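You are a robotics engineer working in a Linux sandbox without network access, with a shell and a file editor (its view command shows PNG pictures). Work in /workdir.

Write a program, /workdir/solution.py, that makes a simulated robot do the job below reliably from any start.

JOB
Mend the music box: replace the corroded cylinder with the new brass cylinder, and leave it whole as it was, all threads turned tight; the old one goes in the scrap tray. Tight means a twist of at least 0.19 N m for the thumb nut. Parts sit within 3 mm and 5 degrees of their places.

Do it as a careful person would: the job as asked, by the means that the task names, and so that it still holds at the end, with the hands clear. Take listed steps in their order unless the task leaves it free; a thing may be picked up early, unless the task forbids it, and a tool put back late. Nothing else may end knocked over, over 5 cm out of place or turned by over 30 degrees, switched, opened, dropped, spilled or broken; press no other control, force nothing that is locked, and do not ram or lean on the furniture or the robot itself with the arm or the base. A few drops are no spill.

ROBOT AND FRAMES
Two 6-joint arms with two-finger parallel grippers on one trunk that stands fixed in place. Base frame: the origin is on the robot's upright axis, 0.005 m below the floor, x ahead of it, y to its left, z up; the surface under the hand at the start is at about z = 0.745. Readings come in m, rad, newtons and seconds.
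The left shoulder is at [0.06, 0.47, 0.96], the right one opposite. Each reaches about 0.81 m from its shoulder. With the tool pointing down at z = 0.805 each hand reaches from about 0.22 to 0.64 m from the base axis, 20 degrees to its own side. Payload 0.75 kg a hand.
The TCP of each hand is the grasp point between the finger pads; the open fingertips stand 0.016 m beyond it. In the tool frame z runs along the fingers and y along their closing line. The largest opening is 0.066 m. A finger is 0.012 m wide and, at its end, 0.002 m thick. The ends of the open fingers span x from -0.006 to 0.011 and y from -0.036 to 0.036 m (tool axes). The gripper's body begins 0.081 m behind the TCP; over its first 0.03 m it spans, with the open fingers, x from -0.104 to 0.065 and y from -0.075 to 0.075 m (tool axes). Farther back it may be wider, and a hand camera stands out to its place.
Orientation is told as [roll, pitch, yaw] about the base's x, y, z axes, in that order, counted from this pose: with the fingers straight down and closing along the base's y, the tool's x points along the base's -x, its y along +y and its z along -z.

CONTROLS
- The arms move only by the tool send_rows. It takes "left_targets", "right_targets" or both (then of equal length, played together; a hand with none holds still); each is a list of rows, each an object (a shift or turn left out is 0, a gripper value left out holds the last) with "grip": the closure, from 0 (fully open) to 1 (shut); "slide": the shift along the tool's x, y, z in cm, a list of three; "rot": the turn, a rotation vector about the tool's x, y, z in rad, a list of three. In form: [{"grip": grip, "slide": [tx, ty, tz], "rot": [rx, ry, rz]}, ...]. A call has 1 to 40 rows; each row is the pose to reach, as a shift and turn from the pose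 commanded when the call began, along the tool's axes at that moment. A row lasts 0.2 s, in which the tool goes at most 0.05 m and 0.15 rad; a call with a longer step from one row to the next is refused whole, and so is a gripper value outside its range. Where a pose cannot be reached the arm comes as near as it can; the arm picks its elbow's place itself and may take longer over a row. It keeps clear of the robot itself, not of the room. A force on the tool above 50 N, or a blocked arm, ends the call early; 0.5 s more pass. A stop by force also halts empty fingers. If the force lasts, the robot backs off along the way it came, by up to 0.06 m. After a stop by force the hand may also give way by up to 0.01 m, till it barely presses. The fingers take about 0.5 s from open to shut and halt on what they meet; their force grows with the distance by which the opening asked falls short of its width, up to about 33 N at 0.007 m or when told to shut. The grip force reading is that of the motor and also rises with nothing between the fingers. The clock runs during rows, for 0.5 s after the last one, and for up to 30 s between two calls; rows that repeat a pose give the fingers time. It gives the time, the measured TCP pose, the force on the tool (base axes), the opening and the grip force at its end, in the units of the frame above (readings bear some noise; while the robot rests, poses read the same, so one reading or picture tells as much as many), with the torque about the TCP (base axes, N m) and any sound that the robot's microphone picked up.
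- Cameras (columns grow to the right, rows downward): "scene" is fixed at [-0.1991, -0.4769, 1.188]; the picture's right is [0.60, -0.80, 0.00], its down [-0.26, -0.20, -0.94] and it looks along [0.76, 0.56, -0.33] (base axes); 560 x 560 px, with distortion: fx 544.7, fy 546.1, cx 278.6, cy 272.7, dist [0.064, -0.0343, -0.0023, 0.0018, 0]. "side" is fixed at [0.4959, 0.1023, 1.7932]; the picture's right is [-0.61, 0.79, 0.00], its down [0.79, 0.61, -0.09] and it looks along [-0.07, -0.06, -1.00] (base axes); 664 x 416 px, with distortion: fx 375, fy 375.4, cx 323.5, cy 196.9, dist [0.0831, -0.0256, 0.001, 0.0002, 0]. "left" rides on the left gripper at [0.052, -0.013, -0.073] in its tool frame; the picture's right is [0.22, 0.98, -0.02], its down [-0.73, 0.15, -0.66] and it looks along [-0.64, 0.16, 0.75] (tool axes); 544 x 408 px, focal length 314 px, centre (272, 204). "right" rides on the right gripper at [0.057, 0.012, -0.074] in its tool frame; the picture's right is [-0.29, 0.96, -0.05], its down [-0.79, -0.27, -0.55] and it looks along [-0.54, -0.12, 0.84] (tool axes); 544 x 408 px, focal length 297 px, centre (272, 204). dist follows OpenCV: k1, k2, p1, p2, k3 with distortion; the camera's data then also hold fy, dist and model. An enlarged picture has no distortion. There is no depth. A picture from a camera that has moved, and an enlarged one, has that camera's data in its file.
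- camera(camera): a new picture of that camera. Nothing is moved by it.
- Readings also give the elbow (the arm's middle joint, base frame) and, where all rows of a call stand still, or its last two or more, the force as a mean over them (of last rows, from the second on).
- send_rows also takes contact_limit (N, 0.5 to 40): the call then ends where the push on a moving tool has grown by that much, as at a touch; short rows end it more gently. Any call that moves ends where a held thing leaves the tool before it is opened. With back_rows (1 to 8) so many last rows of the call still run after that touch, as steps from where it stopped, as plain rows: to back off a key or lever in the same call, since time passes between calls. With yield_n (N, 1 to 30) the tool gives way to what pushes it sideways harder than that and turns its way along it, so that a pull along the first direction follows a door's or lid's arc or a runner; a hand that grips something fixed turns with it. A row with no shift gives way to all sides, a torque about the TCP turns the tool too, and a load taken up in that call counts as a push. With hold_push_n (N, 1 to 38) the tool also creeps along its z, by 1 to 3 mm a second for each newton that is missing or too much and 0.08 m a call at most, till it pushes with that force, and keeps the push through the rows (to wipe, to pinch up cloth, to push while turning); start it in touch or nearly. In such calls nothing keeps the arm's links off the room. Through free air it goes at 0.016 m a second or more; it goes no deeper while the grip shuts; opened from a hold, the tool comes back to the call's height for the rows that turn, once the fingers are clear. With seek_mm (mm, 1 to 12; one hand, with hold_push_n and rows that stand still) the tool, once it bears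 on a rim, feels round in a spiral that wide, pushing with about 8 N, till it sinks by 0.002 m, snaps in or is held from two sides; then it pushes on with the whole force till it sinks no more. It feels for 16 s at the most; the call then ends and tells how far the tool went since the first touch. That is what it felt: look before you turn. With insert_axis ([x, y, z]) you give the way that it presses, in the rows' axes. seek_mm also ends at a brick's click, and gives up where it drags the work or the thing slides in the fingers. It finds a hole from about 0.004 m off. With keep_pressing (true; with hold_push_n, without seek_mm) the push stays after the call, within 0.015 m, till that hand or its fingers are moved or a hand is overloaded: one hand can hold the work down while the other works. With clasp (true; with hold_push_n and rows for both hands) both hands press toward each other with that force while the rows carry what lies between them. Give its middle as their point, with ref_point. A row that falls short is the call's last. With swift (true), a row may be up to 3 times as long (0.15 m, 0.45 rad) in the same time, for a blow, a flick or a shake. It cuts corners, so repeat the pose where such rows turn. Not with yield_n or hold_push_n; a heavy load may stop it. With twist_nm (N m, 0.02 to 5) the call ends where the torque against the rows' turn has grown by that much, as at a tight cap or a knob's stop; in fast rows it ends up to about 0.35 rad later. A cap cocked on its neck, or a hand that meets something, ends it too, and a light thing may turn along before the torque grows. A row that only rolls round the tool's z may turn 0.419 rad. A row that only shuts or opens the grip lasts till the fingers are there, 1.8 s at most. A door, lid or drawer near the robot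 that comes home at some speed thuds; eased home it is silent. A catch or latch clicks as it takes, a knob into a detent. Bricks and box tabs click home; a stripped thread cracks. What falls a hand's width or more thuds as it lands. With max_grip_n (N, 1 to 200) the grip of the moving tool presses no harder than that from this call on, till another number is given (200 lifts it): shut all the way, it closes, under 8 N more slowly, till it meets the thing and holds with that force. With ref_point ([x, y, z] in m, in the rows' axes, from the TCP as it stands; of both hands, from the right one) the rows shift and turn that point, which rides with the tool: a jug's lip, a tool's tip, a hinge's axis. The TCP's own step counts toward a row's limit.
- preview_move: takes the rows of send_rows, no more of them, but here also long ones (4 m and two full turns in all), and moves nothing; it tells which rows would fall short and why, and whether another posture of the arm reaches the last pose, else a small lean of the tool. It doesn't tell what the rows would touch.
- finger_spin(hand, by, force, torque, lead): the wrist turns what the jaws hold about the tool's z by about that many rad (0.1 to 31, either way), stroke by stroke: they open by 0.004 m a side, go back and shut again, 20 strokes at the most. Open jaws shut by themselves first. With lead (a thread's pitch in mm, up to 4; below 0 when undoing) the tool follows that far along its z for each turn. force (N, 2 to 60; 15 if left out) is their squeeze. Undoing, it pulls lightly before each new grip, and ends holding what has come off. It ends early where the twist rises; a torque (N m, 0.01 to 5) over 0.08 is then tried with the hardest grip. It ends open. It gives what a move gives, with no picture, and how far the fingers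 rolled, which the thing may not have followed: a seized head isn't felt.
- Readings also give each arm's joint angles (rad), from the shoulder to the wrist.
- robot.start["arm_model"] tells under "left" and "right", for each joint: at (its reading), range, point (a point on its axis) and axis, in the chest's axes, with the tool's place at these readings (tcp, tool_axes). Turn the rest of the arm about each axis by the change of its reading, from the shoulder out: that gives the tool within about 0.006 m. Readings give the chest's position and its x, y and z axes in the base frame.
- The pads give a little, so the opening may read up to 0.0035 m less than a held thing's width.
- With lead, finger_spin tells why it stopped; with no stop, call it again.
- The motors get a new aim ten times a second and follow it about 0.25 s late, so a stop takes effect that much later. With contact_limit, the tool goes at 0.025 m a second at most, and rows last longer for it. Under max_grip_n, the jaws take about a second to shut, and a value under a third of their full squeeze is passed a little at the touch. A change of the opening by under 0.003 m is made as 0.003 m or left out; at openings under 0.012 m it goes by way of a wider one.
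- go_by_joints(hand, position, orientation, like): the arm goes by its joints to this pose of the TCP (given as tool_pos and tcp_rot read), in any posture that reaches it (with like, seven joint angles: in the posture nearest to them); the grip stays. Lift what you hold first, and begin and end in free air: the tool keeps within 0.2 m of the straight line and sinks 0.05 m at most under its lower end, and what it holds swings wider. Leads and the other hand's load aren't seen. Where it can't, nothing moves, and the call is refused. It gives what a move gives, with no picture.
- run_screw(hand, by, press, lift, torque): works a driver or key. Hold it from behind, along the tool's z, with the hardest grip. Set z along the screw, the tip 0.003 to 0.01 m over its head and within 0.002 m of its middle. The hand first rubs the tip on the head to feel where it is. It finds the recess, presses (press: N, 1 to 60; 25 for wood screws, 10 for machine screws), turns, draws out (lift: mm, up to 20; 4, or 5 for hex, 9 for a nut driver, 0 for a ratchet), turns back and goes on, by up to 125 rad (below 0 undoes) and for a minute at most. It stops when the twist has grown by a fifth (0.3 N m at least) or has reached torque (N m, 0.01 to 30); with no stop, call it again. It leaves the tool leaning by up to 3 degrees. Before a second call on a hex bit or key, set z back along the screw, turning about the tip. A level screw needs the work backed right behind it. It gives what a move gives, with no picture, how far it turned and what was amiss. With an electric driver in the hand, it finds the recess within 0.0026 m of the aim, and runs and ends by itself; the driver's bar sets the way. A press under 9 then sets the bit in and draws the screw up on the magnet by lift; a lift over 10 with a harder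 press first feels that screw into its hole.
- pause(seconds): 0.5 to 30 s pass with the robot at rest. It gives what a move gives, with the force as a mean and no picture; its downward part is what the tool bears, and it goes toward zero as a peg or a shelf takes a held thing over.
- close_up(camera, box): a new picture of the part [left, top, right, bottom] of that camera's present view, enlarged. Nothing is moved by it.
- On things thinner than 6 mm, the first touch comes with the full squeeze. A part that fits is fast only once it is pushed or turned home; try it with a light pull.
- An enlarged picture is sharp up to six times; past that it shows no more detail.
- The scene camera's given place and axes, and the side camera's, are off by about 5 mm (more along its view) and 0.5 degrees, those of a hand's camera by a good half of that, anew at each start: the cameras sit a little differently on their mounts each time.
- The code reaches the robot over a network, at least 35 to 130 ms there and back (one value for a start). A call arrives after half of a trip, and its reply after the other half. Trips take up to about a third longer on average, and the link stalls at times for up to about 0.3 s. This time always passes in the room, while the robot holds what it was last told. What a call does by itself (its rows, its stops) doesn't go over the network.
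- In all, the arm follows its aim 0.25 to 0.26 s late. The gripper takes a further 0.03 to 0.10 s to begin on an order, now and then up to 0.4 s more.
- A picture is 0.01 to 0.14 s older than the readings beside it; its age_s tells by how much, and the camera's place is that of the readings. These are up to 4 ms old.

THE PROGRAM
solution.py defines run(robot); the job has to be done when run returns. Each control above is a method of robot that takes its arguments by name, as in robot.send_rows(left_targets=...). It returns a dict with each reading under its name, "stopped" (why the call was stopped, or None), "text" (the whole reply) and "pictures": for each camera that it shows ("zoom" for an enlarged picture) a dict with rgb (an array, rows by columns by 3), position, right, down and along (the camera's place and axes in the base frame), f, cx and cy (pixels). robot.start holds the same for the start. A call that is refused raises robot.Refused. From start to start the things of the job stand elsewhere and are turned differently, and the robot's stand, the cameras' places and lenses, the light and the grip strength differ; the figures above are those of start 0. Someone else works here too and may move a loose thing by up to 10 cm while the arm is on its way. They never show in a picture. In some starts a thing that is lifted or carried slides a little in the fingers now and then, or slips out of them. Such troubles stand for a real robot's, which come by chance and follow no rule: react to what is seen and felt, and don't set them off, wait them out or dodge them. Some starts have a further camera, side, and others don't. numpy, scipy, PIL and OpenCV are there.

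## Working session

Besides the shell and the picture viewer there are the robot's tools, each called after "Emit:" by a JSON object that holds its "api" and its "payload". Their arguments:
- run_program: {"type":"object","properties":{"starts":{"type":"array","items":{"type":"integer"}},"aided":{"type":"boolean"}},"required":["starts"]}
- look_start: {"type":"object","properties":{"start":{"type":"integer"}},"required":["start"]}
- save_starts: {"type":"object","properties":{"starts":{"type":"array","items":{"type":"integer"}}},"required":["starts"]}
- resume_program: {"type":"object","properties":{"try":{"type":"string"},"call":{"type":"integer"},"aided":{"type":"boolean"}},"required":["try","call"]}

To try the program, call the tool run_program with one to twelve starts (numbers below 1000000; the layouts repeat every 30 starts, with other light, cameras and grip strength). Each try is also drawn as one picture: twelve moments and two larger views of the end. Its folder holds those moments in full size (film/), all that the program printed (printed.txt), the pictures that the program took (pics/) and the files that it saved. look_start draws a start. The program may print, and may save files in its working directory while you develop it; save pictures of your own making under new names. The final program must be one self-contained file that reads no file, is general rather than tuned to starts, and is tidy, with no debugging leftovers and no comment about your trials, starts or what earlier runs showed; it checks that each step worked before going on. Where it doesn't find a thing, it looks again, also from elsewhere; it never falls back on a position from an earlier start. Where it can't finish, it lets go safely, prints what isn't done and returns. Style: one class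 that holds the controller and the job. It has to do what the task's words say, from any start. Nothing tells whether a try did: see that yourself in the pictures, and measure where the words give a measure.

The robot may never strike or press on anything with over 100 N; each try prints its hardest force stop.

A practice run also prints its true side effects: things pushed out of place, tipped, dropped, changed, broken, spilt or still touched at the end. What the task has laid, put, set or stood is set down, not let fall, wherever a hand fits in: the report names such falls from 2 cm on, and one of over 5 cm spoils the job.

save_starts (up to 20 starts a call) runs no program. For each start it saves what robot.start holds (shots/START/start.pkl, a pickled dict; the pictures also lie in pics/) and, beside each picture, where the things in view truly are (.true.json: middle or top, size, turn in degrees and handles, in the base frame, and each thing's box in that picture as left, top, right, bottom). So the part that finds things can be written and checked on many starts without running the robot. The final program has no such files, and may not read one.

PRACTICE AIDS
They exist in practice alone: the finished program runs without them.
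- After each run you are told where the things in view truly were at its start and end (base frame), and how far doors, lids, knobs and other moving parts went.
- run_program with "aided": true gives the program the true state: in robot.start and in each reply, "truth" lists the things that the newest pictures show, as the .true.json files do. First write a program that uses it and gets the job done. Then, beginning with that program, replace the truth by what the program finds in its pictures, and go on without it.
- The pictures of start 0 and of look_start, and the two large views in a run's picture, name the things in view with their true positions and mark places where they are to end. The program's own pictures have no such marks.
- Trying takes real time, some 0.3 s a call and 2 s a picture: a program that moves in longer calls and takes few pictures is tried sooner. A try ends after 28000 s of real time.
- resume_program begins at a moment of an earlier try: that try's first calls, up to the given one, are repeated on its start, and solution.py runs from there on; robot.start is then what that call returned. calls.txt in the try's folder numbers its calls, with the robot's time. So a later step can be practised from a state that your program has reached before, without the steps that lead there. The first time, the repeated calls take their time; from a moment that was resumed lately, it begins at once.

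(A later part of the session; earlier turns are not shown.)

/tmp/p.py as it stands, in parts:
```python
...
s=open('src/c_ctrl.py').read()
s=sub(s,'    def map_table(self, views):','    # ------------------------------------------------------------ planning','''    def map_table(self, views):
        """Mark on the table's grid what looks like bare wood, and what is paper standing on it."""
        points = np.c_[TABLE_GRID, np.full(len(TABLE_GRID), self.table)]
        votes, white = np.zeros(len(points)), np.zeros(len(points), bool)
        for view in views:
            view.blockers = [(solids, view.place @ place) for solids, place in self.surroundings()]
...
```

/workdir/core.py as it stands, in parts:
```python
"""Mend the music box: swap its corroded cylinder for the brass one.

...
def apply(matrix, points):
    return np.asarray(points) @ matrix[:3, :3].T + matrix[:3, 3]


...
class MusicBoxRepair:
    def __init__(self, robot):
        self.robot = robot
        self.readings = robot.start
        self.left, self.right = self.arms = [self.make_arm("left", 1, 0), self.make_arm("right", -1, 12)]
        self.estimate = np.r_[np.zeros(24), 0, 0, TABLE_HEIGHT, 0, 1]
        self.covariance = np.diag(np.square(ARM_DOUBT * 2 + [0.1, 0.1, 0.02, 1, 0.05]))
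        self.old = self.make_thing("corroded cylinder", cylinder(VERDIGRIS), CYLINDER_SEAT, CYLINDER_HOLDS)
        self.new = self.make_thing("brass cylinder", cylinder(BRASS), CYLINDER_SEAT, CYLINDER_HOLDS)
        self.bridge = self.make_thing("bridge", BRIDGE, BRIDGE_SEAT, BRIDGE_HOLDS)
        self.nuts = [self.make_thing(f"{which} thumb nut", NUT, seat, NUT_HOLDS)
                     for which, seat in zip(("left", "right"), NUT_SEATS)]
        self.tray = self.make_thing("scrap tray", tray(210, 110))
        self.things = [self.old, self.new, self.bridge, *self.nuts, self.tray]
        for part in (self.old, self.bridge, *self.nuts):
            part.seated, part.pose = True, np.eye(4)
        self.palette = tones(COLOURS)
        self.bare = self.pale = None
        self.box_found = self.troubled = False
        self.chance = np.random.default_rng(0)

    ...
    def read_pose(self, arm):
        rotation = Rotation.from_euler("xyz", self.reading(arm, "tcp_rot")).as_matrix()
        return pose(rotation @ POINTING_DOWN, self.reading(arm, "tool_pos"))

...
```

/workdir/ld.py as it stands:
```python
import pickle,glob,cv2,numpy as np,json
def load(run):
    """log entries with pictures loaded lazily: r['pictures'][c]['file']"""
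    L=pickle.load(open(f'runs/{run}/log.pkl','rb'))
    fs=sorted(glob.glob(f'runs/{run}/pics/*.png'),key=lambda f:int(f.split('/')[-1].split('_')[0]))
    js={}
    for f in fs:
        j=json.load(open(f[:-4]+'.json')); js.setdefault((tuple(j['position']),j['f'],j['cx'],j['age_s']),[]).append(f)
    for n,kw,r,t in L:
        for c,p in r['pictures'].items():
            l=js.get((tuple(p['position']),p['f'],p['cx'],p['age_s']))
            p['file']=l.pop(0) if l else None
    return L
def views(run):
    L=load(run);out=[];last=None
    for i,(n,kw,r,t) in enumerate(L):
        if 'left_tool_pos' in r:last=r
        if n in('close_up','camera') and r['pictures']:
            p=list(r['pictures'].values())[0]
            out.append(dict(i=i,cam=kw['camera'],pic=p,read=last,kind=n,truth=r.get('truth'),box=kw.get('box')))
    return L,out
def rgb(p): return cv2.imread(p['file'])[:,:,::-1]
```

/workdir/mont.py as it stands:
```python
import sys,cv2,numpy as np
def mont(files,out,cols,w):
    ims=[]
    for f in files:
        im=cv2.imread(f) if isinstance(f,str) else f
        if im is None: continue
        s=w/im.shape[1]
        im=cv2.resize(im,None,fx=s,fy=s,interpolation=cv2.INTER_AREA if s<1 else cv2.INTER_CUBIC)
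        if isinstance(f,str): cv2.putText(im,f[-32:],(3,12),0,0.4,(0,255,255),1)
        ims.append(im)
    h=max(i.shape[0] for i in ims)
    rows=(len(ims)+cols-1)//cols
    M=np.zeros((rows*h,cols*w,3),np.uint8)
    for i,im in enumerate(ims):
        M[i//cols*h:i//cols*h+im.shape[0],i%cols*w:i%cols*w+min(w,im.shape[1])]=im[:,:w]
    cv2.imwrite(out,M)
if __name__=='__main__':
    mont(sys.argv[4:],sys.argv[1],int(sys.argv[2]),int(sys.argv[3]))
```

```bash
cd /workdir && export OMP_NUM_THREADS=1 OPENBLAS_NUM_THREADS=1 && python3 ov.py 016_start64 v/a.png 2 900 856 863 869 953 && awk '/STEP put_in bridge/{f=1} f' runs/016_start71/out.txt | grep -v "lower" | sed -E 's/ brass\([^)]*\)//; s/ thumb.*//' | cut -c1-150 | head -42; grep mount runs/016_start64/out.txt runs/016_start71/out.txt
```

```text
STEP put_in bridge @ 761
plan bridge 6.6 [('left', 0, 9, '[-4.3 43.5 24.8|0.0 -28.6 0.0]')] None
pick bridge
   T music(425,-13,794 y-65 t0) beari(678,339,757 y-13 t0)
   see bridge q 0.68 n 121 [0.9 1.2 -1.5|0.0 0.1 -0.1]
   T music(425,-13,794 y-65 t0) beari(678,339,757 y-13 t0)
   see bridge q 0.68 n 107 [1.6 0.0 -0.5|0.1 -0.1 -0.0]
   settle 2 [1.9 -1.0 -5.2|0.3 0.0 -0.1] -> [0.0 -0.8 -0.3|0.4 0.1 -0.1]
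   grip 8.9 of 9.3
   T music(425,-13,794 y-65 t0) beari(673,341,777 y-14 t1)
   see bridge q 0.65 n 64 [0.8 0.6 -0.6|0.1 -0.4 0.1]
fit bridge
   T music(425,-13,794 y-65 t0) beari(439,-2,877 y-65 t1)
   learn left q 0.60 n 140 [-0.9 1.4 0.3|-0.5 0.1 -0.2] chi 1.2 [ 0.4276 -0.0162  0.7471 -1.1518  1.0484] 
   see bridge q 0.63 n 58 [-0.2 -0.7 2.9|-2.7 0.5 0.2]
   T music(425,-13,794 y-65 t0) beari(439,-2,853 y-65 t3)
   learn left q 0.59 n 134 [0.3 -1.4 -0.7|-1.0 0.0 0.3] chi 2.0 [ 0.4281 -0.016   0.7467 -1.1505  1.0486] 
   see bridge q 0.66 n 59 [0.1 0.0 -0.3|0.0 -0.1 -0.2]
   settle 4 [2.1 0.6 2.9|-0.3 0.0 0.5] -> [-0.0 -0.3 1.6|-0.7 0.0 0.4]
   T music(425,-13,794 y-65 t0) beari(442,-2,851 y-65 t2)
   learn left q 0.58 n 129 [0.1 -1.5 -1.2|-1.0 0.1 0.0] chi 2.4 [ 0.4286 -0.0158  0.7463 -1.1537  1.0489] 
   see bridge q 0.65 n 59 [0.0 -0.0 0.0|-0.4 -0.0 -0.5]
   peck bridge 0 [1.6 0.5 19.7|-0.1 -0.5 -0.0]
   T music(425,-13,794 y-65 t0) beari(441,0,852 y-65 t2)
   learn left q 0.59 n 132 [0.3 -1.7 -1.0|-1.0 -0.0 0.2] chi 2.0 [ 0.4287 -0.0157  0.7459 -1.1536  1.0491] 
   see bridge q 0.66 n 58 [0.0 -0.0 0.1|-0.2 0.0 -0.0]
   settle 2 [0.2 -1.0 4.6|-0.1 -0.4 0.1] -> [-0.3 -0.2 -0.3|0.0 -0.3 0.4]
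   T music(423,-11,794 y-65 t0) beari(442,-3,832 y-65 t1)
   learn left q 0.53 n 112 [-2.1 -1.0 -0.3|-0.4 -0.2 0.3] chi 1.5 [ 0.4276 -0.0138  0.7453 -1.15    1.0496] 
   see bridge q 0.65 n 57 [0.1 0.0 0.3|-0.5 0.1 -0.1]
!  peck bridge 1 [4.1 0.1 1.1|-0.7 -0.7 0.2]
   T music(422,-9,794 y-64 t0) beari(437,0,852 y-64 t3)
   learn left q 0.61 n 135 [-2.8 -1.5 -0.5|-0.7 0.0 0.7] chi 1.8 [ 0.4264 -0.0113  0.745  -1.1404  1.0497] 
   see bridge q 0.66 n 57 [0.1 -0.1 -0.0|0.2 0.1 0.3]
   settle 4 [0.5 2.8 4.3|-0.4 -0.1 0.4] -> [-0.5 0.1 0.4|-0.0 -0.1 -0.1]
   T music(421,-7,794 y-64 t0) beari(438,2,832 y-63 t1)
   learn left q 0.58 n 122 [-2.8 -0.9 -0.5|-0.3 -0.2 0.5] chi 1.7 [ 0.425  -0.0088  0.7443 -1.1341  1.0502] 
   see bridge q 0.63 n 54 [0.0 0.0 0.2|-0.6 -0.1 -0.4]
!  peck bridge 2 [4.2 -0.5 0.6|-0.9 -0.6 0.4]
   T music(420,-5,794 y-63 t0) beari(436,5,852 y-64 t3)
   learn left q 0.60 n 132 [-2.1 -1.2 -0.6|-0.6 -0.0 0.7] chi 1.5 [ 0.4241 -0.0069  0.7441 -1.1239  1.0503] 
   see bridge q 0.66 n 57 [0.1 -0.0 -0.1|0.3 -0.1 0.2]
runs/016_start64/out.txt:mount left [ 0.0463 -0.0146 -0.0686] 0.6355340613560242
runs/016_start64/out.txt:mount right [ 0.0528  0.0168 -0.0725] 0.6267940293603714
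runs/016_start71/out.txt:mount left [ 0.0556 -0.012  -0.0718] 0.6237460173001039
runs/016_start71/out.txt:mount right [ 0.0463  0.0207 -0.0702] 0.5737967918159571
```

View /workdir/v/a.png

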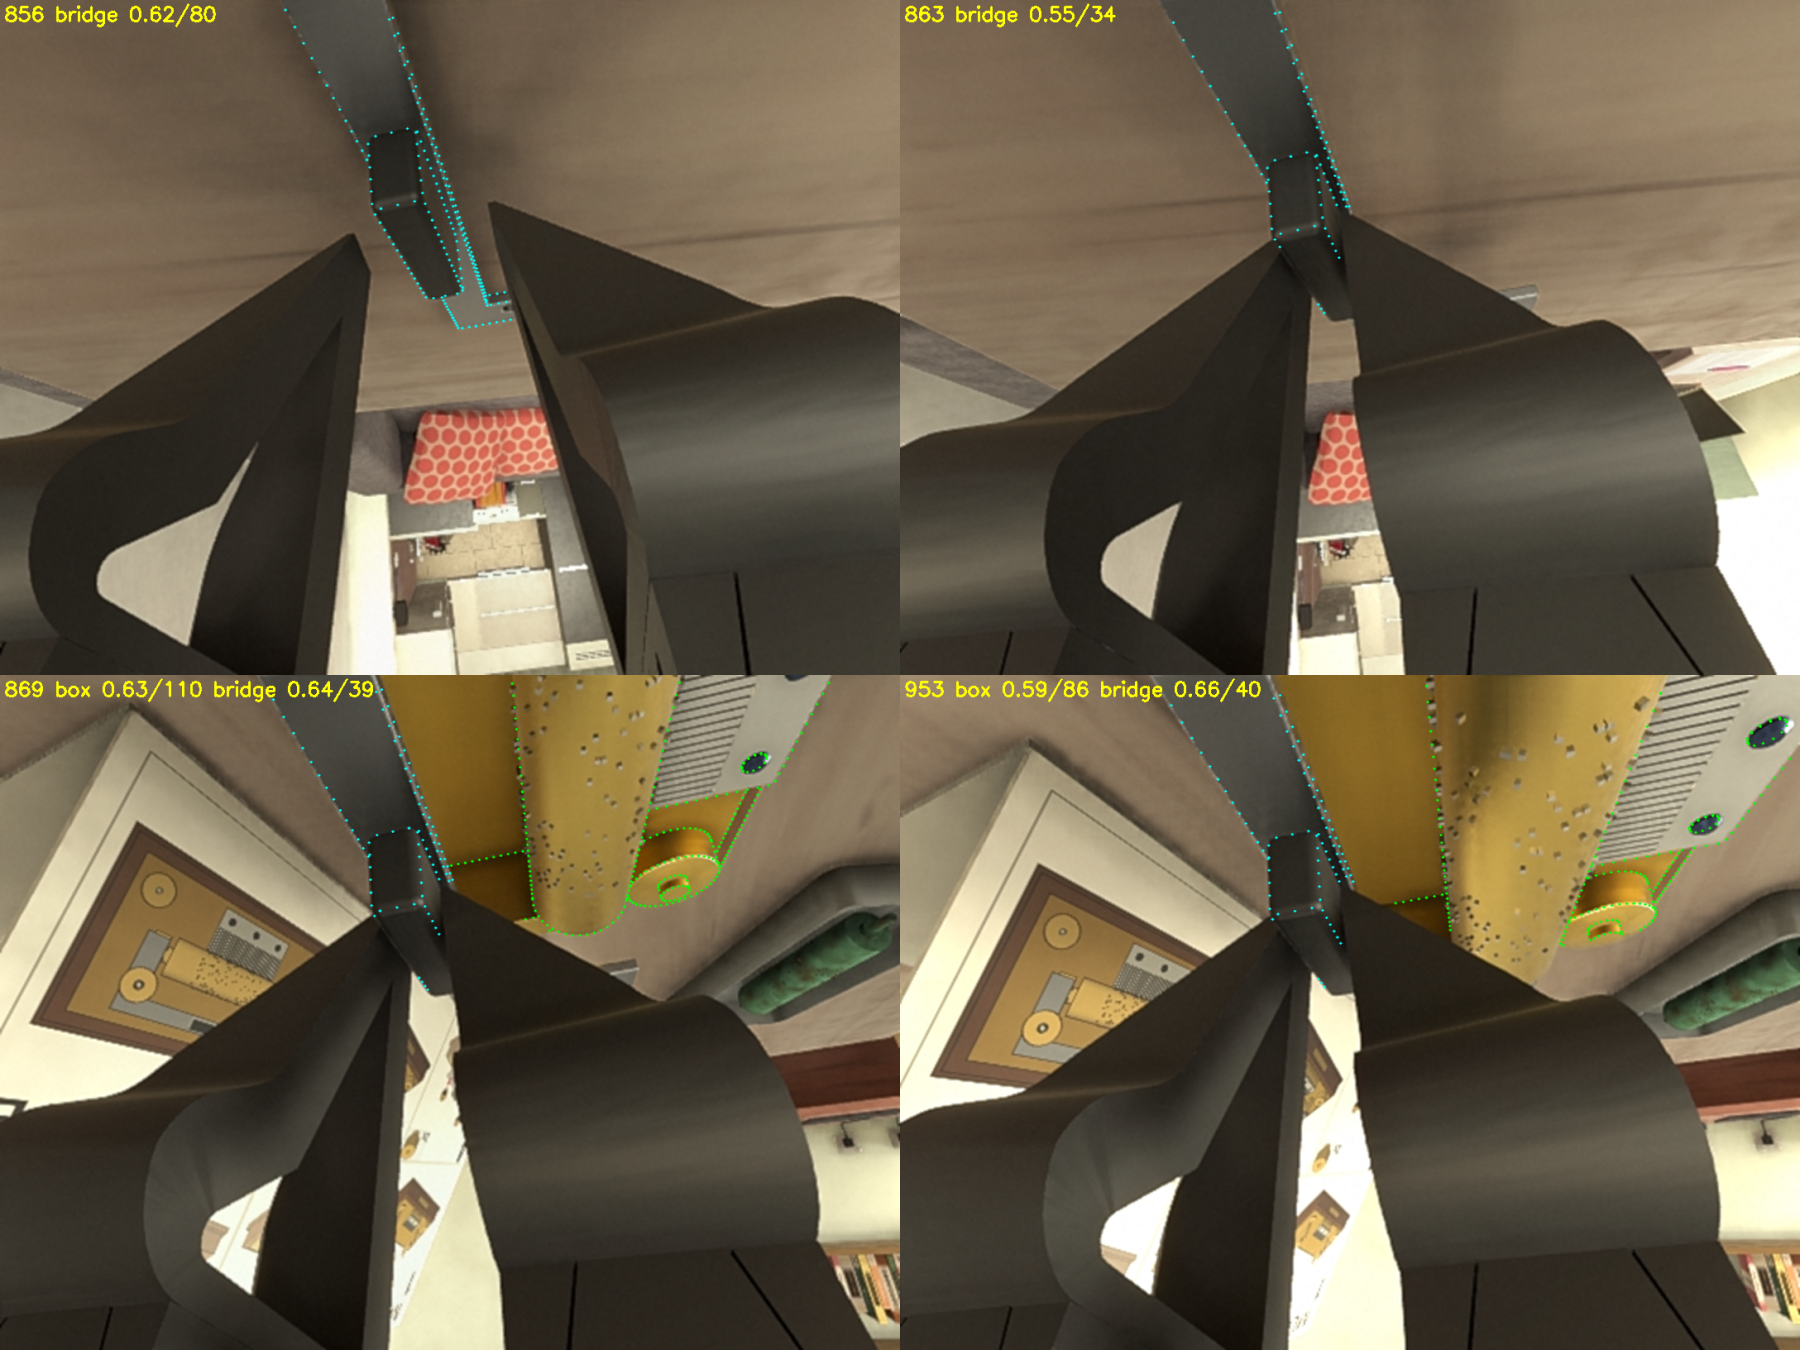

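```bash
cd /workdir && for s in 60 61 62 63 64 65 66 68 69 70 71; do echo $s $(grep "peck bridge" runs/016_start$s/out.txt | awk -F'[][ |]+' '{print}' | sed -E 's/.*peck bridge //' | awk '{split($4,a,"|"); if (a[1]+0<4) print}' | head -4) ; done; grep -h "grip" runs/016_start68/out.txt | grep "of 36"; echo; for s in 60 61 62 63 64 65 66 67 68 69 70 71; do echo $s $(grep -E "peck (brass|left|right)" runs/016_start$s/out.txt | sed -E 's/.*peck //; s/ thumb nut//; s/ cylinder//'); done; python3 - <<'EOF'
import pickle
L=pickle.load(open('runs/016_start64/log.pkl','rb'))
print([t for t in L[869][2]['truth'] if 'bridge' in t['name']])
EOF
```

```text
60 0 [2.1 -0.5 -0.2|-0.3 -0.1 0.2]
61 0 [-0.7 0.3 0.9|0.3 -0.6 -0.3]
62 0 [0.7 -0.7 -1.5|-0.4 -1.2 -0.3]
63 0 [-0.9 -0.1 1.0|-0.1 0.5 -0.1]
64 4 [-4.4 -0.3 -1.8|-0.1 0.8 -0.7] 6 [-4.4 0.1 -1.3|0.1 0.8 -0.3] 9 [-4.8 0.4 -1.9|-0.3 0.7 -0.3] 4 [-3.5 0.2 3.9|-0.5 0.5 -0.5]
65 0 [-0.5 -0.3 1.0|0.0 -0.2 0.1]
66 0 [0.2 0.5 0.0|-1.4 -0.2 0.5]
68 1 [0.0 0.4 0.9|-0.2 -0.1 -0.4]
69 0 [-0.9 0.6 -2.4|-0.4 -0.0 -0.1]
70 0 [-0.4 0.7 -0.8|-0.4 0.8 0.3]
71 1 [4.1 0.1 1.1|-0.7 -0.7 0.2] 2 [4.2 -0.5 0.6|-0.9 -0.6 0.4] 3 [4.6 0.5 0.5|-0.8 -0.6 0.2] 5 [5.4 -0.4 0.4|-0.8 -0.8 -0.3]
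   grip 36.7 of 36.4
   grip 36.7 of 36.4

60 brass 0 [0.1 -0.2 1.1|-0.2 -0.2 0.3] left 0 [0.5 1.3 4.4|0.4 -0.8 0.0] right 0 [-0.6 0.7 4.8|0.5 0.2 0.7]
61 brass 0 [0.2 -0.2 0.5|0.1 -0.2 -0.3] left 0 [0.6 0.4 5.1|0.4 0.4 0.0] right 0 [-0.3 0.2 4.8|0.2 0.6 -0.1]
62 brass 0 [-0.9 -0.1 0.2|0.2 -0.5 -0.1] left 0 [-0.1 1.2 5.1|0.3 -0.4 0.1] right 0 [0.0 -0.2 5.1|-0.2 0.6 0.1]
63 brass 0 [-1.2 0.3 0.8|0.0 -0.4 0.1] left 0 [0.7 0.4 5.1|0.3 -0.2 -0.7] right 0 [-0.3 0.6 4.7|0.3 0.4 -0.0]
64 brass 0 [-0.6 0.0 1.1|-0.1 -0.2 0.1]
65 brass 0 [-1.8 0.4 -0.8|-0.1 0.1 -0.1] left 0 [-1.2 0.3 14.8|-0.4 0.5 -0.2] left 1 [0.5 -0.4 6.1|-0.6 0.5 0.2] right 0 [-1.2 -0.4 6.0|-0.4 0.8 0.1]
66 brass 0 [-0.4 0.6 -0.1|-0.1 -0.4 0.1] brass 0 [0.7 0.1 1.2|0.0 0.4 -0.3] left 0 [-0.3 0.5 4.8|0.6 -0.4 -0.0] right 0 [-0.6 1.3 4.4|0.6 0.3 0.5]
67 brass 0 [-1.1 0.3 1.0|0.3 -0.1 0.1]
68 brass 0 [0.2 0.6 0.0|0.0 0.4 -0.1] left 0 [0.9 -3.2 13.2|-1.4 -0.3 0.2] left 1 [3.3 -2.6 13.1|-1.4 -0.4 -0.0] left 2 [3.2 -2.6 13.0|-0.9 -0.5 -0.0] left 3 [0.1 -0.3 3.8|-0.3 -0.2 -0.2] right 0 [-0.0 0.1 3.5|0.8 -0.2 -0.5]
69 brass 0 [-0.3 0.4 0.1|-0.1 0.2 0.0] left 0 [-1.2 0.1 14.1|0.2 -0.1 -0.1] left 1 [-0.1 0.7 4.2|0.1 -0.3 0.0] right 0 [-0.3 0.2 5.1|0.6 0.2 0.5]
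70 brass 0 [-0.8 0.5 -0.2|0.1 0.2 -0.0] left 0 [0.4 1.1 6.0|0.8 -0.5 0.0] right 0 [0.2 0.3 5.8|-0.2 -0.7 0.1]
71 brass 0 [-0.6 0.7 0.4|0.2 0.0 0.0]
[{'name': 'bearing bridge', 'centre': [0.583, -0.183, 0.841], 'size': [0.16, 0.057, 0.019], 'yaw': -112.0, 'tilt': 1, 'foot_top_z': [0.83, 0.852]}]
```

```bash
cd /workdir && cat ba.py | head -60
```

```text
from ld import *;from vis0 import *;from mont import mont;import time,pickle
def mkview(v):
    C=campose(v['pic']);h=v['cam']
    return View(rgb(v['pic']),v['pic'],*((v.get('mount',inv(read(v['read'],h))@C),v['read'][h+'_gripper_width']) if h in('left','right') else ()))
def bundle(items,build,par,sd,sched,pad=.005):
    """items: dict(v,M,k,extra)"""
    names=list(par);x0=np.array([par[n] for n in names],float);x=x0.copy();S=np.array([sd.get(n,3.) for n in names])
    for radii in sched:
        H=np.diag(1/S**2)*30;g=H@(x0-x);qs=[]
        for it in items:
            f=lambda x:np.array(build(dict(zip(names,x)),it.get('extra')),float)
            A=f(x);D=np.stack([(f(x+e)-A)[:,:6] for e in np.eye(len(x))],-1)*it['k']/1000
            w=mkview(it['v']);M,q,o=w.fit(Shape(A,it['k']),it['M'],radii,pad=pad)
            it['M']=M;it['q']=q;it['o']=o;qs.append(q)
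            if q<.25 or len(o['P'])<100:continue
            dP=D[o['I'],:3]+D[o['I'],3:]*o['U'][:,:,None]
            Jx=np.einsum('ni,nik->nk',o['g']@M[:3,:3],dP);J=o['J'];W=o['W'][:,None]
            K=np.linalg.solve(J.T@(J*W),J.T@(W*np.c_[Jx,o['e']]));Z=np.c_[Jx,o['e']]-J@K
            H+=Z[:,:-1].T@(W*Z[:,:-1]);g+=Z[:,:-1].T@(W[:,0]*Z[:,-1])
        x+=np.linalg.solve(H,g)
        print(radii,'q',np.percentile(qs,[5,25,50,90]).round(2))
    print(', '.join(f'{n}={v:.2f}' for n,v in zip(names,x)))
    return dict(zip(names,x))
def truthpose(L,name):
    for e in L:
        for t in e[2].get('truth',[]):
            if t['name']==name: return T(Rz(np.radians(t['yaw'])),[*t['centre'][:2],t['foot_top_z'][0]]),t
```

```bash
cd /workdir && cat tc.py; cat > sl.py <<'EOF'
import pickle,sys,numpy as np
for run in sys.argv[1:]:
    L=pickle.load(open(f'runs/{run}/log.pkl','rb'))
    for i,(n,kw,r,t) in enumerate(L):
        if 'left the tool' in (r.get('stopped') or ''):
            a='left' if 'left_targets' in kw else 'right'
            print(run,r['stopped'][:40])
            for k in range(i-6,i+4):
                n,kw,r,t=L[k]
                if n=='camera': print('  ',k,'cam',[(t['name'][:5],t['centre'],t['tilt']) for t in r['truth'] if t['name'][:4] in('bear','corr','bras')])
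                else: print('  ',k,n[:4],len(kw.get(a+'_targets',[])),r['t'],r[a+'_tool_pos'],r[a+'_gripper_width'],r[a+'_gripper_force'],r[a+'_contact_force'],[l for l in r['text'].split('\n') if 'ound' in l or 'thud' in l])
EOF
python3 sl.py 016_start66 016_start67 016_start68
```

```text
"""tc.py run arm from to : per-call command/reading table"""
from core import *
import pickle,sys
np.set_printoptions(precision=1,suppress=True,linewidth=200,sign=' ',floatmode='fixed')
F=lambda v,f='%5.1f':' '.join(f%x for x in v)
L=pickle.load(open(f'runs/{sys.argv[1]}/log.pkl','rb'));name=sys.argv[2]
j=MusicBoxRepair(SimpleNamespace(start=L[0][2]));a=getattr(j,name);p0=None
for i,(n,kw,r,t) in enumerate(L):
    if name+'_tool_pos' not in r: continue
    j.readings=r;rows=kw.get(name+'_targets') or [];w={}
    if n=='go_by_joints' and kw['hand']==name:a.command=pose(POINTING_DOWN,kw['position'])
    if rows:
        w=rows[-1];a.command=a.command@pose(turn(w.get('rot',[0,0,0])),np.array(w.get('slide',[0,0,0]))/100)
        if r['stopped'] or 'out of reach' in r['text']:a.command=j.read_pose(a)
    if int(sys.argv[3])<=i<int(sys.argv[4]):
        P=j.read_pose(a);p0=P[:3,3] if p0 is None else p0
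        q=j.reading(a,'joint angles')[JOINTS]
        print('%3d %2d rz%5.2f w%4.1f'%(i,len(rows),w.get('rot',[0]*3)[2],r[name+'_gripper_width']*1e3),'pos',F((P[:3,3]-p0)*1e3),'cmd',F((a.command[:3,3]-p0)*1e3),'lag',F((inverse(a,a.command)-q)*1e3,'%3.0f'),'f',F(r[name+'_contact_force']),'tz%5.2f'%r[name+'_wrist_torque'][2],r['stopped'] or '')
016_start66 stopped in row 6 (left hand): the held t
   666 cam [('brass', [0.436, -0.226, 0.771], 0), ('beari', [0.575, 0.278, 0.749], 0), ('corro', [0.421, 0.018, 0.802], 0)]
   667 send 2 1299.9 [0.4165, 0.0194, 0.8161] 0.0456 0.1 [-5.9, 8.0, 1.1] []
   668 send 2 1300.9 [0.4164, 0.0194, 0.8157] 0.0456 0.1 [-4.8, 7.5, 2.2] []
   669 send 1 1302.0 [0.4171, 0.0192, 0.8158] 0.0265 32.9 [-5.3, 8.3, 2.2] []
   670 send 17 1306.1 [0.4166, 0.0205, 0.8434] 0.0265 33.3 [1.1, -2.5, -6.0] []
   671 cam [('brass', [0.436, -0.226, 0.771], 0), ('beari', [0.575, 0.278, 0.749], 0), ('corro', [0.421, 0.019, 0.83], 0)]
   672 send 8 1309.0 [0.4162, 0.0221, 0.8925] 0.0 26.0 [4.2, -5.2, 1.5] []
   673 send 1 1310.9 [0.4165, 0.0216, 0.8923] 0.0427 0.0 [4.2, -5.5, 1.5] []
   674 send 10 1313.6 [0.4056, 0.0341, 0.9375] 0.0427 0.1 [1.4, -2.6, -5.2] []
   675 go_b 0 1316.5 [0.3321, 0.5196, 1.0549] 0.0427 0.1 [5.5, 0.7, 2.1] []
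016_start66 stopped in row 7 (left hand): the held t
   691 send 2 1354.8 [0.4161, 0.0242, 0.816] 0.0456 0.0 [3.5, -4.0, -2.6] []
   692 send 2 1355.8 [0.4161, 0.0242, 0.816] 0.0456 0.1 [-0.2, 0.9, -2.9] []
   693 send 2 1356.9 [0.4173, 0.0228, 0.8182] 0.0456 0.1 [-1.5, 1.6, -3.0] []
   694 send 1 1358.0 [0.4169, 0.0231, 0.8186] 0.0265 32.9 [-1.5, 2.7, -0.3] []
   695 send 17 1362.1 [0.4164, 0.0238, 0.8462] 0.0265 33.0 [1.1, -3.1, -5.7] []
   696 cam [('brass', [0.436, -0.226, 0.771], 0), ('beari', [0.575, 0.278, 0.749], 0), ('corro', [0.42, 0.021, 0.833], 5)]
   697 send 7 1365.2 [0.4173, 0.0241, 0.91] 0.0 26.1 [2.7, -4.1, 2.5] []
   698 send 1 1366.7 [0.4179, 0.0232, 0.9103] 0.0429 0.0 [2.6, -4.3, 0.1] []
   699 send 10 1369.3 [0.4079, 0.033, 0.9553] 0.0429 0.0 [1.9, -1.9, -4.4] []
   700 go_b 0 1372.3 [0.3321, 0.5199, 1.0555] 0.0429 0.0 [6.9, 0.5, 2.1] []
016_start67 stopped in row 18 (right hand): the held
   762 send 2 1553.0 [0.6432, -0.3054, 0.7662] 0.026 0.1 [-11.1, -4.2, 2.3] []
   763 send 1 1554.0 [0.6435, -0.3052, 0.7663] 0.0073 33.0 [-11.1, -4.3, 2.2] []
   764 send 17 1558.0 [0.6436, -0.3048, 0.7955] 0.0073 32.4 [7.7, 2.7, -5.2] []
   765 cam [('brass', [0.401, 0.009, 0.805], 0), ('beari', [0.652, -0.282, 0.78], 0), ('corro', [0.465, 0.29, 0.76], 9)]
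   766 send 13 1561.8 [0.6407, -0.3045, 0.9093] 0.0073 33.1 [3.1, 0.9, -5.7] []
   767 send 20 1566.7 [0.5988, -0.2429, 0.9086] 0.0073 32.6 [10.0, 4.7, -2.9] []
   768 send 20 1571.4 [0.5157, -0.1249, 0.9091] 0.0 25.9 [3.1, 2.9, 0.7] []
   769 send 1 1572.4 [0.5156, -0.1248, 0.9091] 0.0229 0.0 [2.4, 2.3, 1.2] []
   770 send 10 1575.0 [0.5027, -0.1385, 0.9541] 0.0229 0.1 [1.7, 0.9, -3.5] []
   771 go_b 0 1576.7 [0.3328, -0.5196, 1.0551] 0.0229 0.1 [5.6, -1.6, 1.0] []
016_start68 stopped in row 13 (right hand): the held
   612 send 10 1239.0 [0.5016, -0.2704, 0.8103] 0.0468 0.1 [0.5, -1.0, 3.5] []
   613 cam [('brass', [0.501, -0.266, 0.764], 0), ('beari', [0.611, -0.33, 0.741], 0), ('corro', [0.377, 0.247, 0.75], 9)]
   614 send 9 1241.9 [0.4998, -0.2705, 0.7779] 0.0468 0.0 [-1.2, 0.1, 2.7] []
   615 cam [('brass', [0.501, -0.266, 0.764], 0), ('beari', [0.611, -0.33, 0.741], 0), ('corro', [0.377, 0.247, 0.75], 9)]
   616 send 2 1243.3 [0.5019, -0.2712, 0.7749] 0.0468 0.0 [-4.8, -2.9, 2.0] []
   617 send 1 1244.8 [0.5022, -0.2714, 0.7749] 0.027 33.1 [-5.9, -2.8, 1.9] []
   618 send 17 1248.2 [0.5008, -0.2718, 0.7988] 0.0 24.9 [-3.7, -1.9, -0.2] []
   619 send 1 1249.5 [0.5015, -0.2714, 0.7989] 0.0434 0.0 [4.4, 2.4, 0.7] []
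   620 send 10 1252.1 [0.4979, -0.2737, 0.8468] 0.0434 0.1 [1.5, -0.2, -4.9] []
   621 send 6 1253.9 [0.5008, -0.2734, 0.9085] 0.0434 0.1 [2.3, 1.3, -5.1] []
```

```bash
cd /workdir && export OMP_NUM_THREADS=1 OPENBLAS_NUM_THREADS=1 && python3 ov.py 016_start67 list | tr ' ' '\n' | tail -14 | tr '\n' ' '; awk '/@ 769/{f=1} f' runs/016_start67/out.txt | grep -v "   T " | head -14;  python3 ov.py 016_start67 v/a.png 2 800 775 799
```

```text
724:bra0.56 738:bra0.61 747:bra0.63 753:bri0.63 758:bri0.68 760:bri0.68 765:bri0.67 775:bri0.15 799:bri0.50 807:bri0.57 815:bri0.60 823:bri0.61 831:bri0.61 839:bri0.62 !  @ 769 put_in bridge
   see bridge q 0.15 n 32 [2.0 18.0 -6.5|-0.7 -0.2 7.4]
!  search bridge @ 776
   sighting 2.67 [579.4 -158.9 725.2|0.1 2.1 16.3]
   sighting 0.57 [552.7 -85.2 733.1|-0.5 0.4 -163.4]
   sighting 0.53 [554.3 -198.1 737.4|-1.1 0.4 107.9]
   sighting 0.27 [748.7 10.1 728.7|-0.2 0.1 0.7]
   see bridge q 0.50 n 107 [-18.0 -2.0 20.4|0.3 1.6 -1.7]
   is_in bridge False [562.6 -165.9 745.6|0.0 1.7 14.6]
STEP put_in bridge @ 800
plan bridge inf [('left', 0, 8, '[8.0 39.0 22.2|0.0 17.2 0.0]')] None
Trouble: the bridge is out of reach
!  @ 800 put_in bridge
   see bridge q 0.57 n 142 [1.3 0.9 -0.1|0.3 1.4 0.5]
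```

View /workdir/v/a.png

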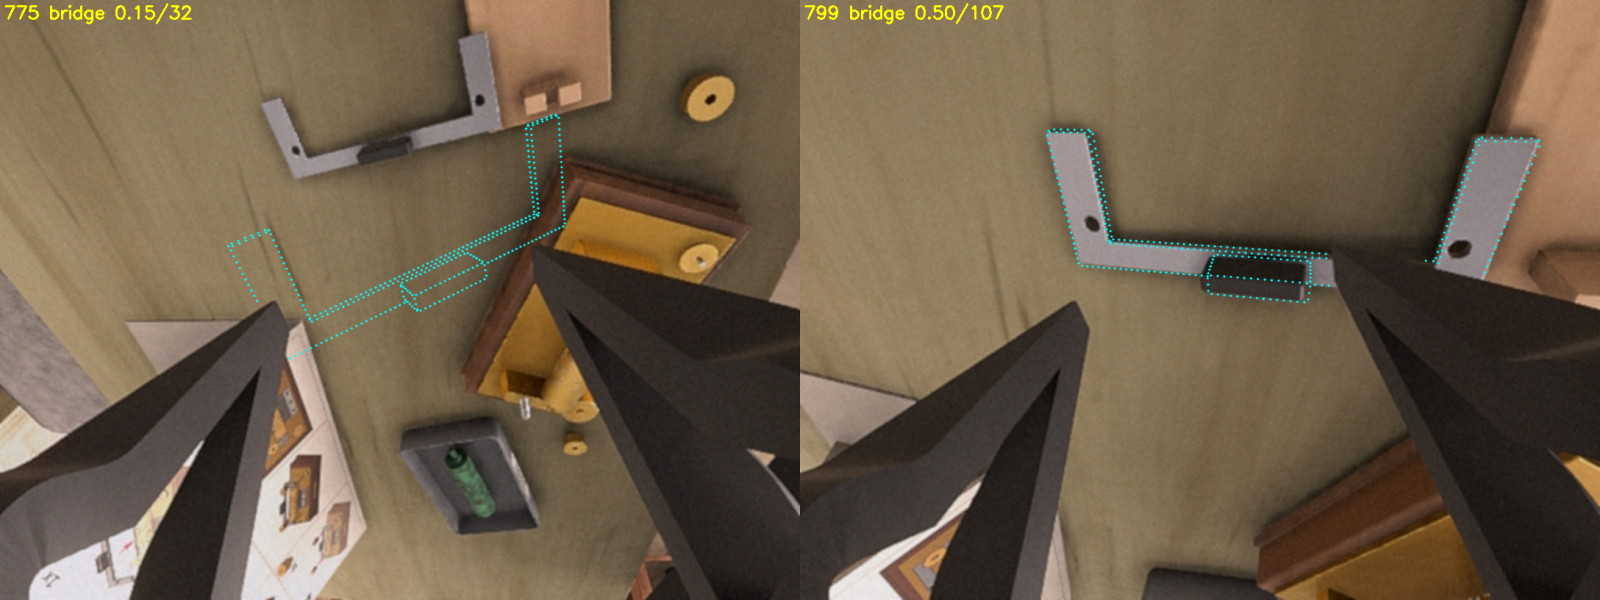

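```bash
cd /workdir && cat > sl2.py <<'EOF'
"""true in-hand slides per carry"""
import pickle,sys,re
from core import *
for run in sys.argv[1:]:
    L=pickle.load(open(f'runs/{run}/log.pkl','rb'))
    j=MusicBoxRepair(SimpleNamespace(start=L[0][2]));out=[]
    for a in j.arms:
        cur=None
        for i,(n,kw,r,t) in enumerate(L):
            if 'left_tool_pos' in r:
                j.readings=r
                held=r[a.name+'_gripper_force']>20 and r[a.name+'_gripper_width']>0.003
                if held and cur is None: cur=dict(i=i,t=r['t'],w=[],obs=[],z=r[a.name+'_tool_pos'][2],top=0)
                if held: cur['w'].append(r[a.name+'_gripper_width']*1e3);cur['top']=max(cur['top'],r[a.name+'_tool_pos'][2]-cur['z'])
                if not held and cur:
                    if cur['top']>0.015:
                        o=cur['obs'];name=o[0][0] if o else '?'
                        d=max([norm(x[1]-o[0][1]) for x in o]+[0])*1e3
                        out.append((cur['i'],'%s[%ds w%.1f-%.1f d%.0f t%d%s]'%(name,r['t']-cur['t'],max(cur['w']),min(cur['w']),d,max([x[2] for x in o]+[0]),' SLIP' if 'left the' in (r.get('stopped') or '') else '')))
                    cur=None
            elif n=='camera' and cur and r['truth']:
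                P=j.read_pose(a);c=[(norm(np.array(t['centre'])-P[:3,3]),k) for k,t in enumerate(r['truth']) if t['name'][:4] in('thum','bear','corr','bras')]
                if c and min(c)[0]<0.05:
                    t=r['truth'][min(c)[1]];cur['obs'].append((t['name'][:4],apply(inv(P),t['centre']),t['tilt']))
    print(run[-2:],' '.join(s for _,s in sorted(out)))
EOF
python3 sl2.py $(ls runs | grep ^016)
```

```text
60 thum[22s w24.0-24.0 d1 t0] thum[22s w24.0-24.0 d8 t1] bear[30s w7.8-7.8 d19 t1] corr[42s w28.5-28.5 d15 t13] bras[30s w28.5-28.2 d6 t7] bear[46s w7.8-7.8 d20 t2] thum[29s w23.7-23.7 d7 t1] thum[33s w23.7-23.7 d4 t1]
61 thum[22s w25.8-25.8 d8 t1] thum[23s w26.2-26.2 d6 t1] bear[26s w8.5-8.2 d6 t1] corr[33s w30.3-30.3 d5 t57] bras[27s w30.3-30.3 d6 t1] bear[37s w8.2-8.2 d6 t1] thum[28s w26.2-26.2 d5 t2] thum[31s w25.8-25.8 d7 t2]
62 thum[24s w26.4-26.4 d9 t1] thum[23s w26.0-26.0 d7 t1] bear[24s w8.7-8.7 d5 t1] corr[38s w30.7-30.7 d11 t14] bras[29s w30.7-30.7 d4 t1] bear[46s w8.7-8.7 d5 t2] thum[28s w26.4-26.4 d3 t1] thum[28s w26.4-26.4 d4 t1]
63 thum[24s w22.7-22.7 d1 t0] thum[24s w22.7-22.7 d5 t1] bear[26s w7.7-7.7 d4 t1] corr[39s w26.9-26.9 d5 t14] bras[38s w26.9-26.9 d5 t6] bear[36s w7.7-7.7 d4 t1] thum[26s w23.1-23.1 d3 t1] thum[31s w23.1-23.1 d2 t0]
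64 thum[25s w24.1-24.1 d5 t1] thum[28s w24.1-24.1 d2 t1] bear[29s w8.1-8.1 d4 t2] corr[39s w28.1-28.1 d5 t56] bras[35s w28.1-28.1 d3 t6]
65 thum[26s w24.6-24.6 d9 t1] thum[27s w24.9-24.6 d14 t1] bear[28s w8.4-8.4 d11 t1] corr[31s w29.4-29.4 d15 t57] bras[35s w29.4-29.4 d8 t3] bear[40s w8.4-8.4 d9 t1] thum[41s w24.9-24.9 d3 t2] thum[29s w24.4-24.4 d11 t1]
66 thum[25s w22.7-22.7 d0 t0] thum[27s w23.0-23.0 d4 t0] bear[39s w7.6-7.6 d5 t2] corr[7s w26.5-26.5 d0 t0 SLIP] corr[7s w26.5-26.5 d0 t5 SLIP] corr[42s w26.5-26.5 d4 t54] bras[35s w26.7-26.5 d4 t6] bras[27s w26.7-26.7 d1 t47] bear[43s w7.6-7.6 d5 t3] thum[24s w22.4-22.4 d1 t1] thum[40s w23.0-23.0 d3 t1]
67 thum[28s w22.9-22.9 d4 t1] thum[25s w22.9-22.9 d2 t1] bear[40s w7.3-7.3 d3 t1] corr[38s w27.1-27.1 d2 t11] bras[31s w27.1-27.1 d2 t2] bear[17s w7.3-7.3 d0 t0 SLIP]
68 thum[23s w22.9-22.9 d1 t1] thum[25s w22.9-22.6 d2 t0] bear[28s w36.9-36.7 d2 t1] corr[48s w27.0-27.0 d3 t14] bras[29s w27.0-27.0 d2 t1] bear[47s w36.7-36.7 d2 t2] thum[112s w23.4-23.1 d1 t3] thum[38s w23.1-23.1 d3 t1]
69 thum[28s w26.3-26.3 d9 t1] thum[26s w26.1-25.9 d4 t1] bear[37s w8.8-8.6 d4 t2] corr[35s w30.4-30.4 d15 t56] bras[29s w30.4-30.4 d1 t1] bear[34s w8.8-8.6 d3 t1] thum[39s w26.3-25.7 d1 t1] thum[27s w25.9-25.9 d3 t1]
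70 thum[26s w26.5-26.4 d9 t1] thum[28s w27.0-27.0 d10 t1] bear[30s w9.0-9.0 d6 t1] corr[33s w31.2-31.2 d12 t56] bras[31s w31.1-31.1 d5 t2] bear[35s w9.0-9.0 d7 t1] thum[31s w26.8-26.7 d6 t1] thum[28s w26.7-26.7 d4 t2]
71 thum[25s w25.7-25.7 d5 t1] thum[24s w26.2-26.2 d2 t1] bear[30s w8.9-8.9 d6 t2] corr[39s w30.5-30.5 d11 t13] bras[33s w30.5-30.5 d2 t7]
```

```bash
cd /workdir && awk '/STEP put_in brass/{f=1} /STEP put_in bridge/{f=0} f' runs/016_start66/out.txt | grep -v "lower" | sed -E 's/ beari.*//' | cut -c1-140 | sed -n 14,50p; echo ======; awk '/STEP fasten left/{f=1} /strokes/{if(f)exit} f' runs/016_start68/out.txt | sed -E 's/ brass.*beari\([^)]*\)//; s/ corro.*//' | cut -c1-140 | sed -n 8,62p
```

```text
   learn right q 0.67 n 138 [-0.8 0.9 -0.7|0.6 0.0 0.5] chi 1.6 [ 0.4245  0.0187  0.7422 -1.3696  0.9277] 
   see brass cylinder q 0.61 n 43 [-0.9 0.1 0.6|-0.0 -0.4 -0.0]
   T music(422,17,781 y-79 t0) brass(422,17,812 y-79 t6)
   learn right q 0.67 n 129 [-0.3 0.6 -0.9|0.5 -0.0 0.2] chi 1.5 [ 0.4245  0.0189  0.7422 -1.368   0.9275] 
   see brass cylinder q 0.59 n 41 [-0.2 0.1 0.0|0.0 -0.3 0.0]
   settle 6 [-0.5 0.9 2.5|0.4 -0.3 0.1] -> [-0.3 0.5 -0.9|0.4 -0.8 0.4]
   T music(422,17,781 y-79 t0) brass(422,18,802 y-79 t6)
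   learn right q 0.64 n 137 [-0.3 0.1 -1.2|0.2 0.1 0.0] chi 1.9 [ 0.4242  0.019   0.7421 -1.3691  0.9276] 
   see brass cylinder q 0.63 n 39 [-0.2 -0.0 0.1|0.0 -0.3 0.0]
   peck brass cylinder 0 [-0.4 0.6 -0.1|-0.1 -0.4 0.1]
   T music(412,9,781 y-79 t0) brass(417,10,805 y-83 t45)
   learn left q 0.60 n 331 [8.1 -12.1 -0.1|-0.4 -0.3 0.2] chi 4.4 [ 0.4159  0.0103  0.7408 -1.3648  0.9289] 
   see brass cylinder q 0.41 n 45 [2.0 -3.4 7.8|0.0 2.1 -0.1]
   is_in brass cylinder True [2.0 -3.4 7.8|0.0 2.1 -0.1]
STEP put_in brass cylinder @ 800
plan brass cylinder 3.2 [('left', 0, 28, '[-6.6 0.0 10.8|-18.0 0.0 179.1]')] None
pick brass cylinder
   T music(412,9,781 y-79 t0) brass(417,10,805 y-83 t45)
   learn left q 0.59 n 252 [0.9 -0.2 0.7|-0.9 -0.3 0.1] chi 2.6 [ 0.4172  0.0101  0.7408 -1.3658  0.929 ] 
   see brass cylinder q 0.20 n 16 [0.2 -0.3 -0.2|0.0 -0.1 0.0]
Trouble: the brass cylinder isn't where it was
!  @ 804 put_in brass cylinder
   T music(412,9,781 y-79 t0) brass(417,10,805 y-83 t45)
   learn left q 0.63 n 466 [0.2 -2.1 -0.5|0.0 -0.2 -0.2] chi 1.2 [ 0.4151  0.0098  0.7408 -1.3691  0.9288] 
   see brass cylinder q 0.45 n 46 [-1.8 6.5 -1.8|-0.0 0.7 -2.5]
   is_in brass cylinder True [0.1 3.2 6.0|-0.0 2.7 -2.6]
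STEP put_in brass cylinder @ 812
plan brass cylinder 3.2 [('left', 0, 28, '[-6.6 0.0 10.8|-18.0 0.0 179.1]')] None
pick brass cylinder
   T music(412,9,781 y-79 t0) brass(417,10,805 y-83 t45)
   learn left q 0.58 n 249 [0.5 0.6 -0.1|-0.9 -0.3 0.3] chi 2.5 [ 0.417   0.0101  0.7407 -1.3662  0.9291] 
   see brass cylinder q 0.40 n 30 [0.1 0.3 -0.0|-0.0 0.0 -0.4]
   T music(412,9,781 y-79 t0) brass(417,10,805 y-83 t45)
   learn left q 0.54 n 197 [0.6 -1.2 -0.7|-0.2 -0.2 -0.2] chi 1.4 [ 0.4162  0.0097  0.7405 -1.3697  0.9294] 
   see brass cylinder q 0.47 n 35 [-0.0 1.0 -1.1|0.0 0.0 -0.7]
   settle 3 [0.0 -0.1 -4.3|-0.0 -0.2 -1.1] -> [0.1 -0.2 -0.7|0.0 -0.3 0.0]
   grip 26.7 of 27.9
======
   settle 19 [2.6 1.5 1.9|0.1 -0.8 -0.2] -> [1.6 0.1 3.2|0.9 -1.5 -0.4]
   grip 23.4 of 24.0
   T music(376,-60,774 y-46 t0) thumb(456,39,763 y107 t1) thumb(402,-255,741 y-161 t0)
   see left thumb nut q 0.65 n 35 [0.7 0.5 -0.2|-0.0 -0.2 0.0]
fit left thumb nut
   T music(376,-60,774 y-46 t0) thumb(345,4,846 y96 t1) thumb(402,-255,741 y-161 t0)
   learn left q 0.61 n 326 [-0.1 1.1 0.2|0.1 0.1 0.2] chi 0.7 [ 0.3775 -0.0584  0.7313 -0.7968  0.9434] 
   see left thumb nut q 0.54 n 25 [0.5 0.2 -0.4|0.4 -0.8 0.0]
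   T music(376,-60,774 y-46 t0) thumb(345,3,826 y96 t2) thumb(402,-255,741 y-161 t0)
   learn left q 0.55 n 287 [-0.1 0.1 0.1|0.1 -0.0 0.1] chi 0.3 [ 0.3773 -0.0583  0.7313 -0.7945  0.9434] 
   see left thumb nut q 0.54 n 25 [-0.0 -0.0 0.0|0.0 -0.1 0.0]
   settle 19 [2.9 2.2 4.5|0.1 -0.7 0.1] -> [2.6 0.8 4.2|0.5 -1.6 -0.0]
      lower [2.2 1.2 -10.7|0.7 -1.3 0.2] held -1.9 [ 1.8 -3.3 11. ]
      lower [2.1 1.5 -10.6|0.7 -0.8 0.4] held 0.5 [-4.1  5.1 13.9]
      lower [1.5 2.3 -10.3|0.7 -0.4 -0.1] held 2.8 [-1.  -0.6 13.3]
      lower [1.3 2.4 -10.3|0.7 -0.4 0.1] held 5.3 [ 0.6 -1.  16.7]
   T music(376,-60,774 y-46 t0) thumb(346,3,826 y96 t2) thumb(402,-255,741 y-161 t0)
   learn left q 0.58 n 304 [-0.3 0.1 -0.0|0.0 0.1 -0.1] chi 0.3 [ 0.3773 -0.0581  0.7314 -0.7957  0.9433] 
   see left thumb nut q 0.51 n 21 [-0.0 -0.1 0.1|0.0 -0.2 0.0]
   peck left thumb nut 0 [0.9 -3.2 13.2|-1.4 -0.3 0.2]
   T music(376,-60,774 y-46 t0) thumb(345,5,827 y96 t3) thumb(402,-255,741 y-161 t0)
   learn left q 0.57 n 299 [0.3 -0.0 0.2|-0.1 0.0 -0.1] chi 0.4 [ 0.3776 -0.0583  0.7315 -0.7969  0.9433] 
   see left thumb nut q 0.56 n 24 [0.1 0.0 -0.0|-0.1 -0.0 0.0]
   settle 19 [2.4 0.4 3.8|0.3 -0.8 -0.3] -> [1.4 1.2 3.0|1.2 -1.5 -0.4]
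      lower [1.9 0.8 -10.6|0.9 -1.3 -0.2] held 0.0 [-1.3  0.3  7.6]
      lower [0.5 2.2 -10.4|0.8 -0.7 -0.0] held 2.4 [-7.2  9.1  6.8]
      lower [-0.3 3.2 -10.3|0.9 -0.2 0.2] held 4.8 [-2.4  3.8 11.1]
   T music(376,-60,774 y-46 t0) thumb(348,2,826 y96 t2) thumb(402,-255,741 y-161 t0)
   learn left q 0.59 n 304 [-0.6 0.1 0.2|0.1 0.1 -0.1] chi 0.7 [ 0.3773 -0.0581  0.7317 -0.7983  0.9432] 
   see left thumb nut q 0.56 n 23 [0.0 0.0 0.0|-0.1 -0.1 0.0]
!  peck left thumb nut 1 [3.3 -2.6 13.1|-1.4 -0.4 -0.0]
   T music(376,-60,774 y-46 t0) thumb(346,5,826 y96 t3) thumb(402,-255,741 y-161 t0)
   learn left q 0.58 n 299 [0.2 -0.0 0.1|-0.0 -0.1 0.0] chi 0.2 [ 0.3774 -0.0581  0.7317 -0.7975  0.9432] 
   see left thumb nut q 0.56 n 24 [0.1 -0.0 -0.0|-0.1 -0.0 0.0]
   settle 16 [0.6 0.4 4.6|0.4 -0.9 -0.1] -> [0.4 0.6 0.8|0.8 -0.7 -0.1]
      lower [0.2 1.4 -10.5|0.6 -0.3 -0.1] held 0.0 [-5.   6.6  3.3]
      lower [-0.1 1.9 -10.4|0.7 -0.1 0.1] held 2.4 [-5.3  8.3  7.3]
      lower [-0.4 2.6 -10.3|0.6 0.2 0.2] held 4.8 [-2.1  3.6 11.2]
   T music(376,-60,774 y-46 t0) thumb(348,2,826 y96 t2) thumb(402,-255,741 y-161 t0)
   learn left q 0.58 n 299 [-0.2 -0.2 0.0|-0.0 0.1 -0.1] chi 0.4 [ 0.3773 -0.0582  0.7318 -0.7987  0.9432] 
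   see left thumb nut q 0.55 n 23 [0.0 -0.0 -0.0|-0.1 -0.0 0.0]
!  peck left thumb nut 2 [3.2 -2.6 13.0|-0.9 -0.5 -0.0]
   T music(376,-60,774 y-46 t0) thumb(347,4,828 y96 t3) thumb(402,-255,741 y-161 t0)
   learn left q 0.58 n 302 [0.1 0.2 0.1|-0.0 0.0 0.1] chi 0.2 [ 0.3775 -0.0582  0.7318 -0.7967  0.9432] 
   see left thumb nut q 0.58 n 25 [-0.1 -0.1 0.1|-0.0 -0.1 0.0]
   settle 19 [1.9 1.5 3.2|0.2 -0.7 0.2] -> [2.4 0.7 4.0|0.6 -2.0 -0.4]
      lower [-0.2 1.5 -9.5|0.7 -1.5 -0.1] held 0.0 [-0.8  2.2  7.2]
      lower [-0.1 1.0 -5.7|0.6 -1.3 -0.1] held 0.0 [ 1.4 -1.9  2.7]
      lower [1.1 0.3 -1.2|-0.2 -0.7 0.3] held 0.0 [ 1.2 -2.2  4.6]
      lower [1.0 0.4 -1.1|-0.2 -0.6 0.3] held 1.4 [ 1.8 -2.6 13.9]
      lower [1.0 0.5 -1.0|-0.3 -0.4 0.1] held 2.8 [-1.7  0.7 11.4]
      lower [1.0 0.5 -1.0|-0.3 -0.4 0.1] held 4.3 [-2.9  4.6 14.4]
   T music(376,-60,774 y-46 t0) thumb(348,6,816 y98 t0) thumb(402,-255,741 y-161 t0)
   learn left q 0.55 n 276 [0.3 0.0 0.3|-0.1 -0.2 0.0] chi 0.6 [ 0.3777 -0.0581  0.7318 -0.7965  0.9432] 
   see left thumb nut q 0.62 n 27 [0.1 0.0 0.1|-0.1 -0.7 -0.0]
```

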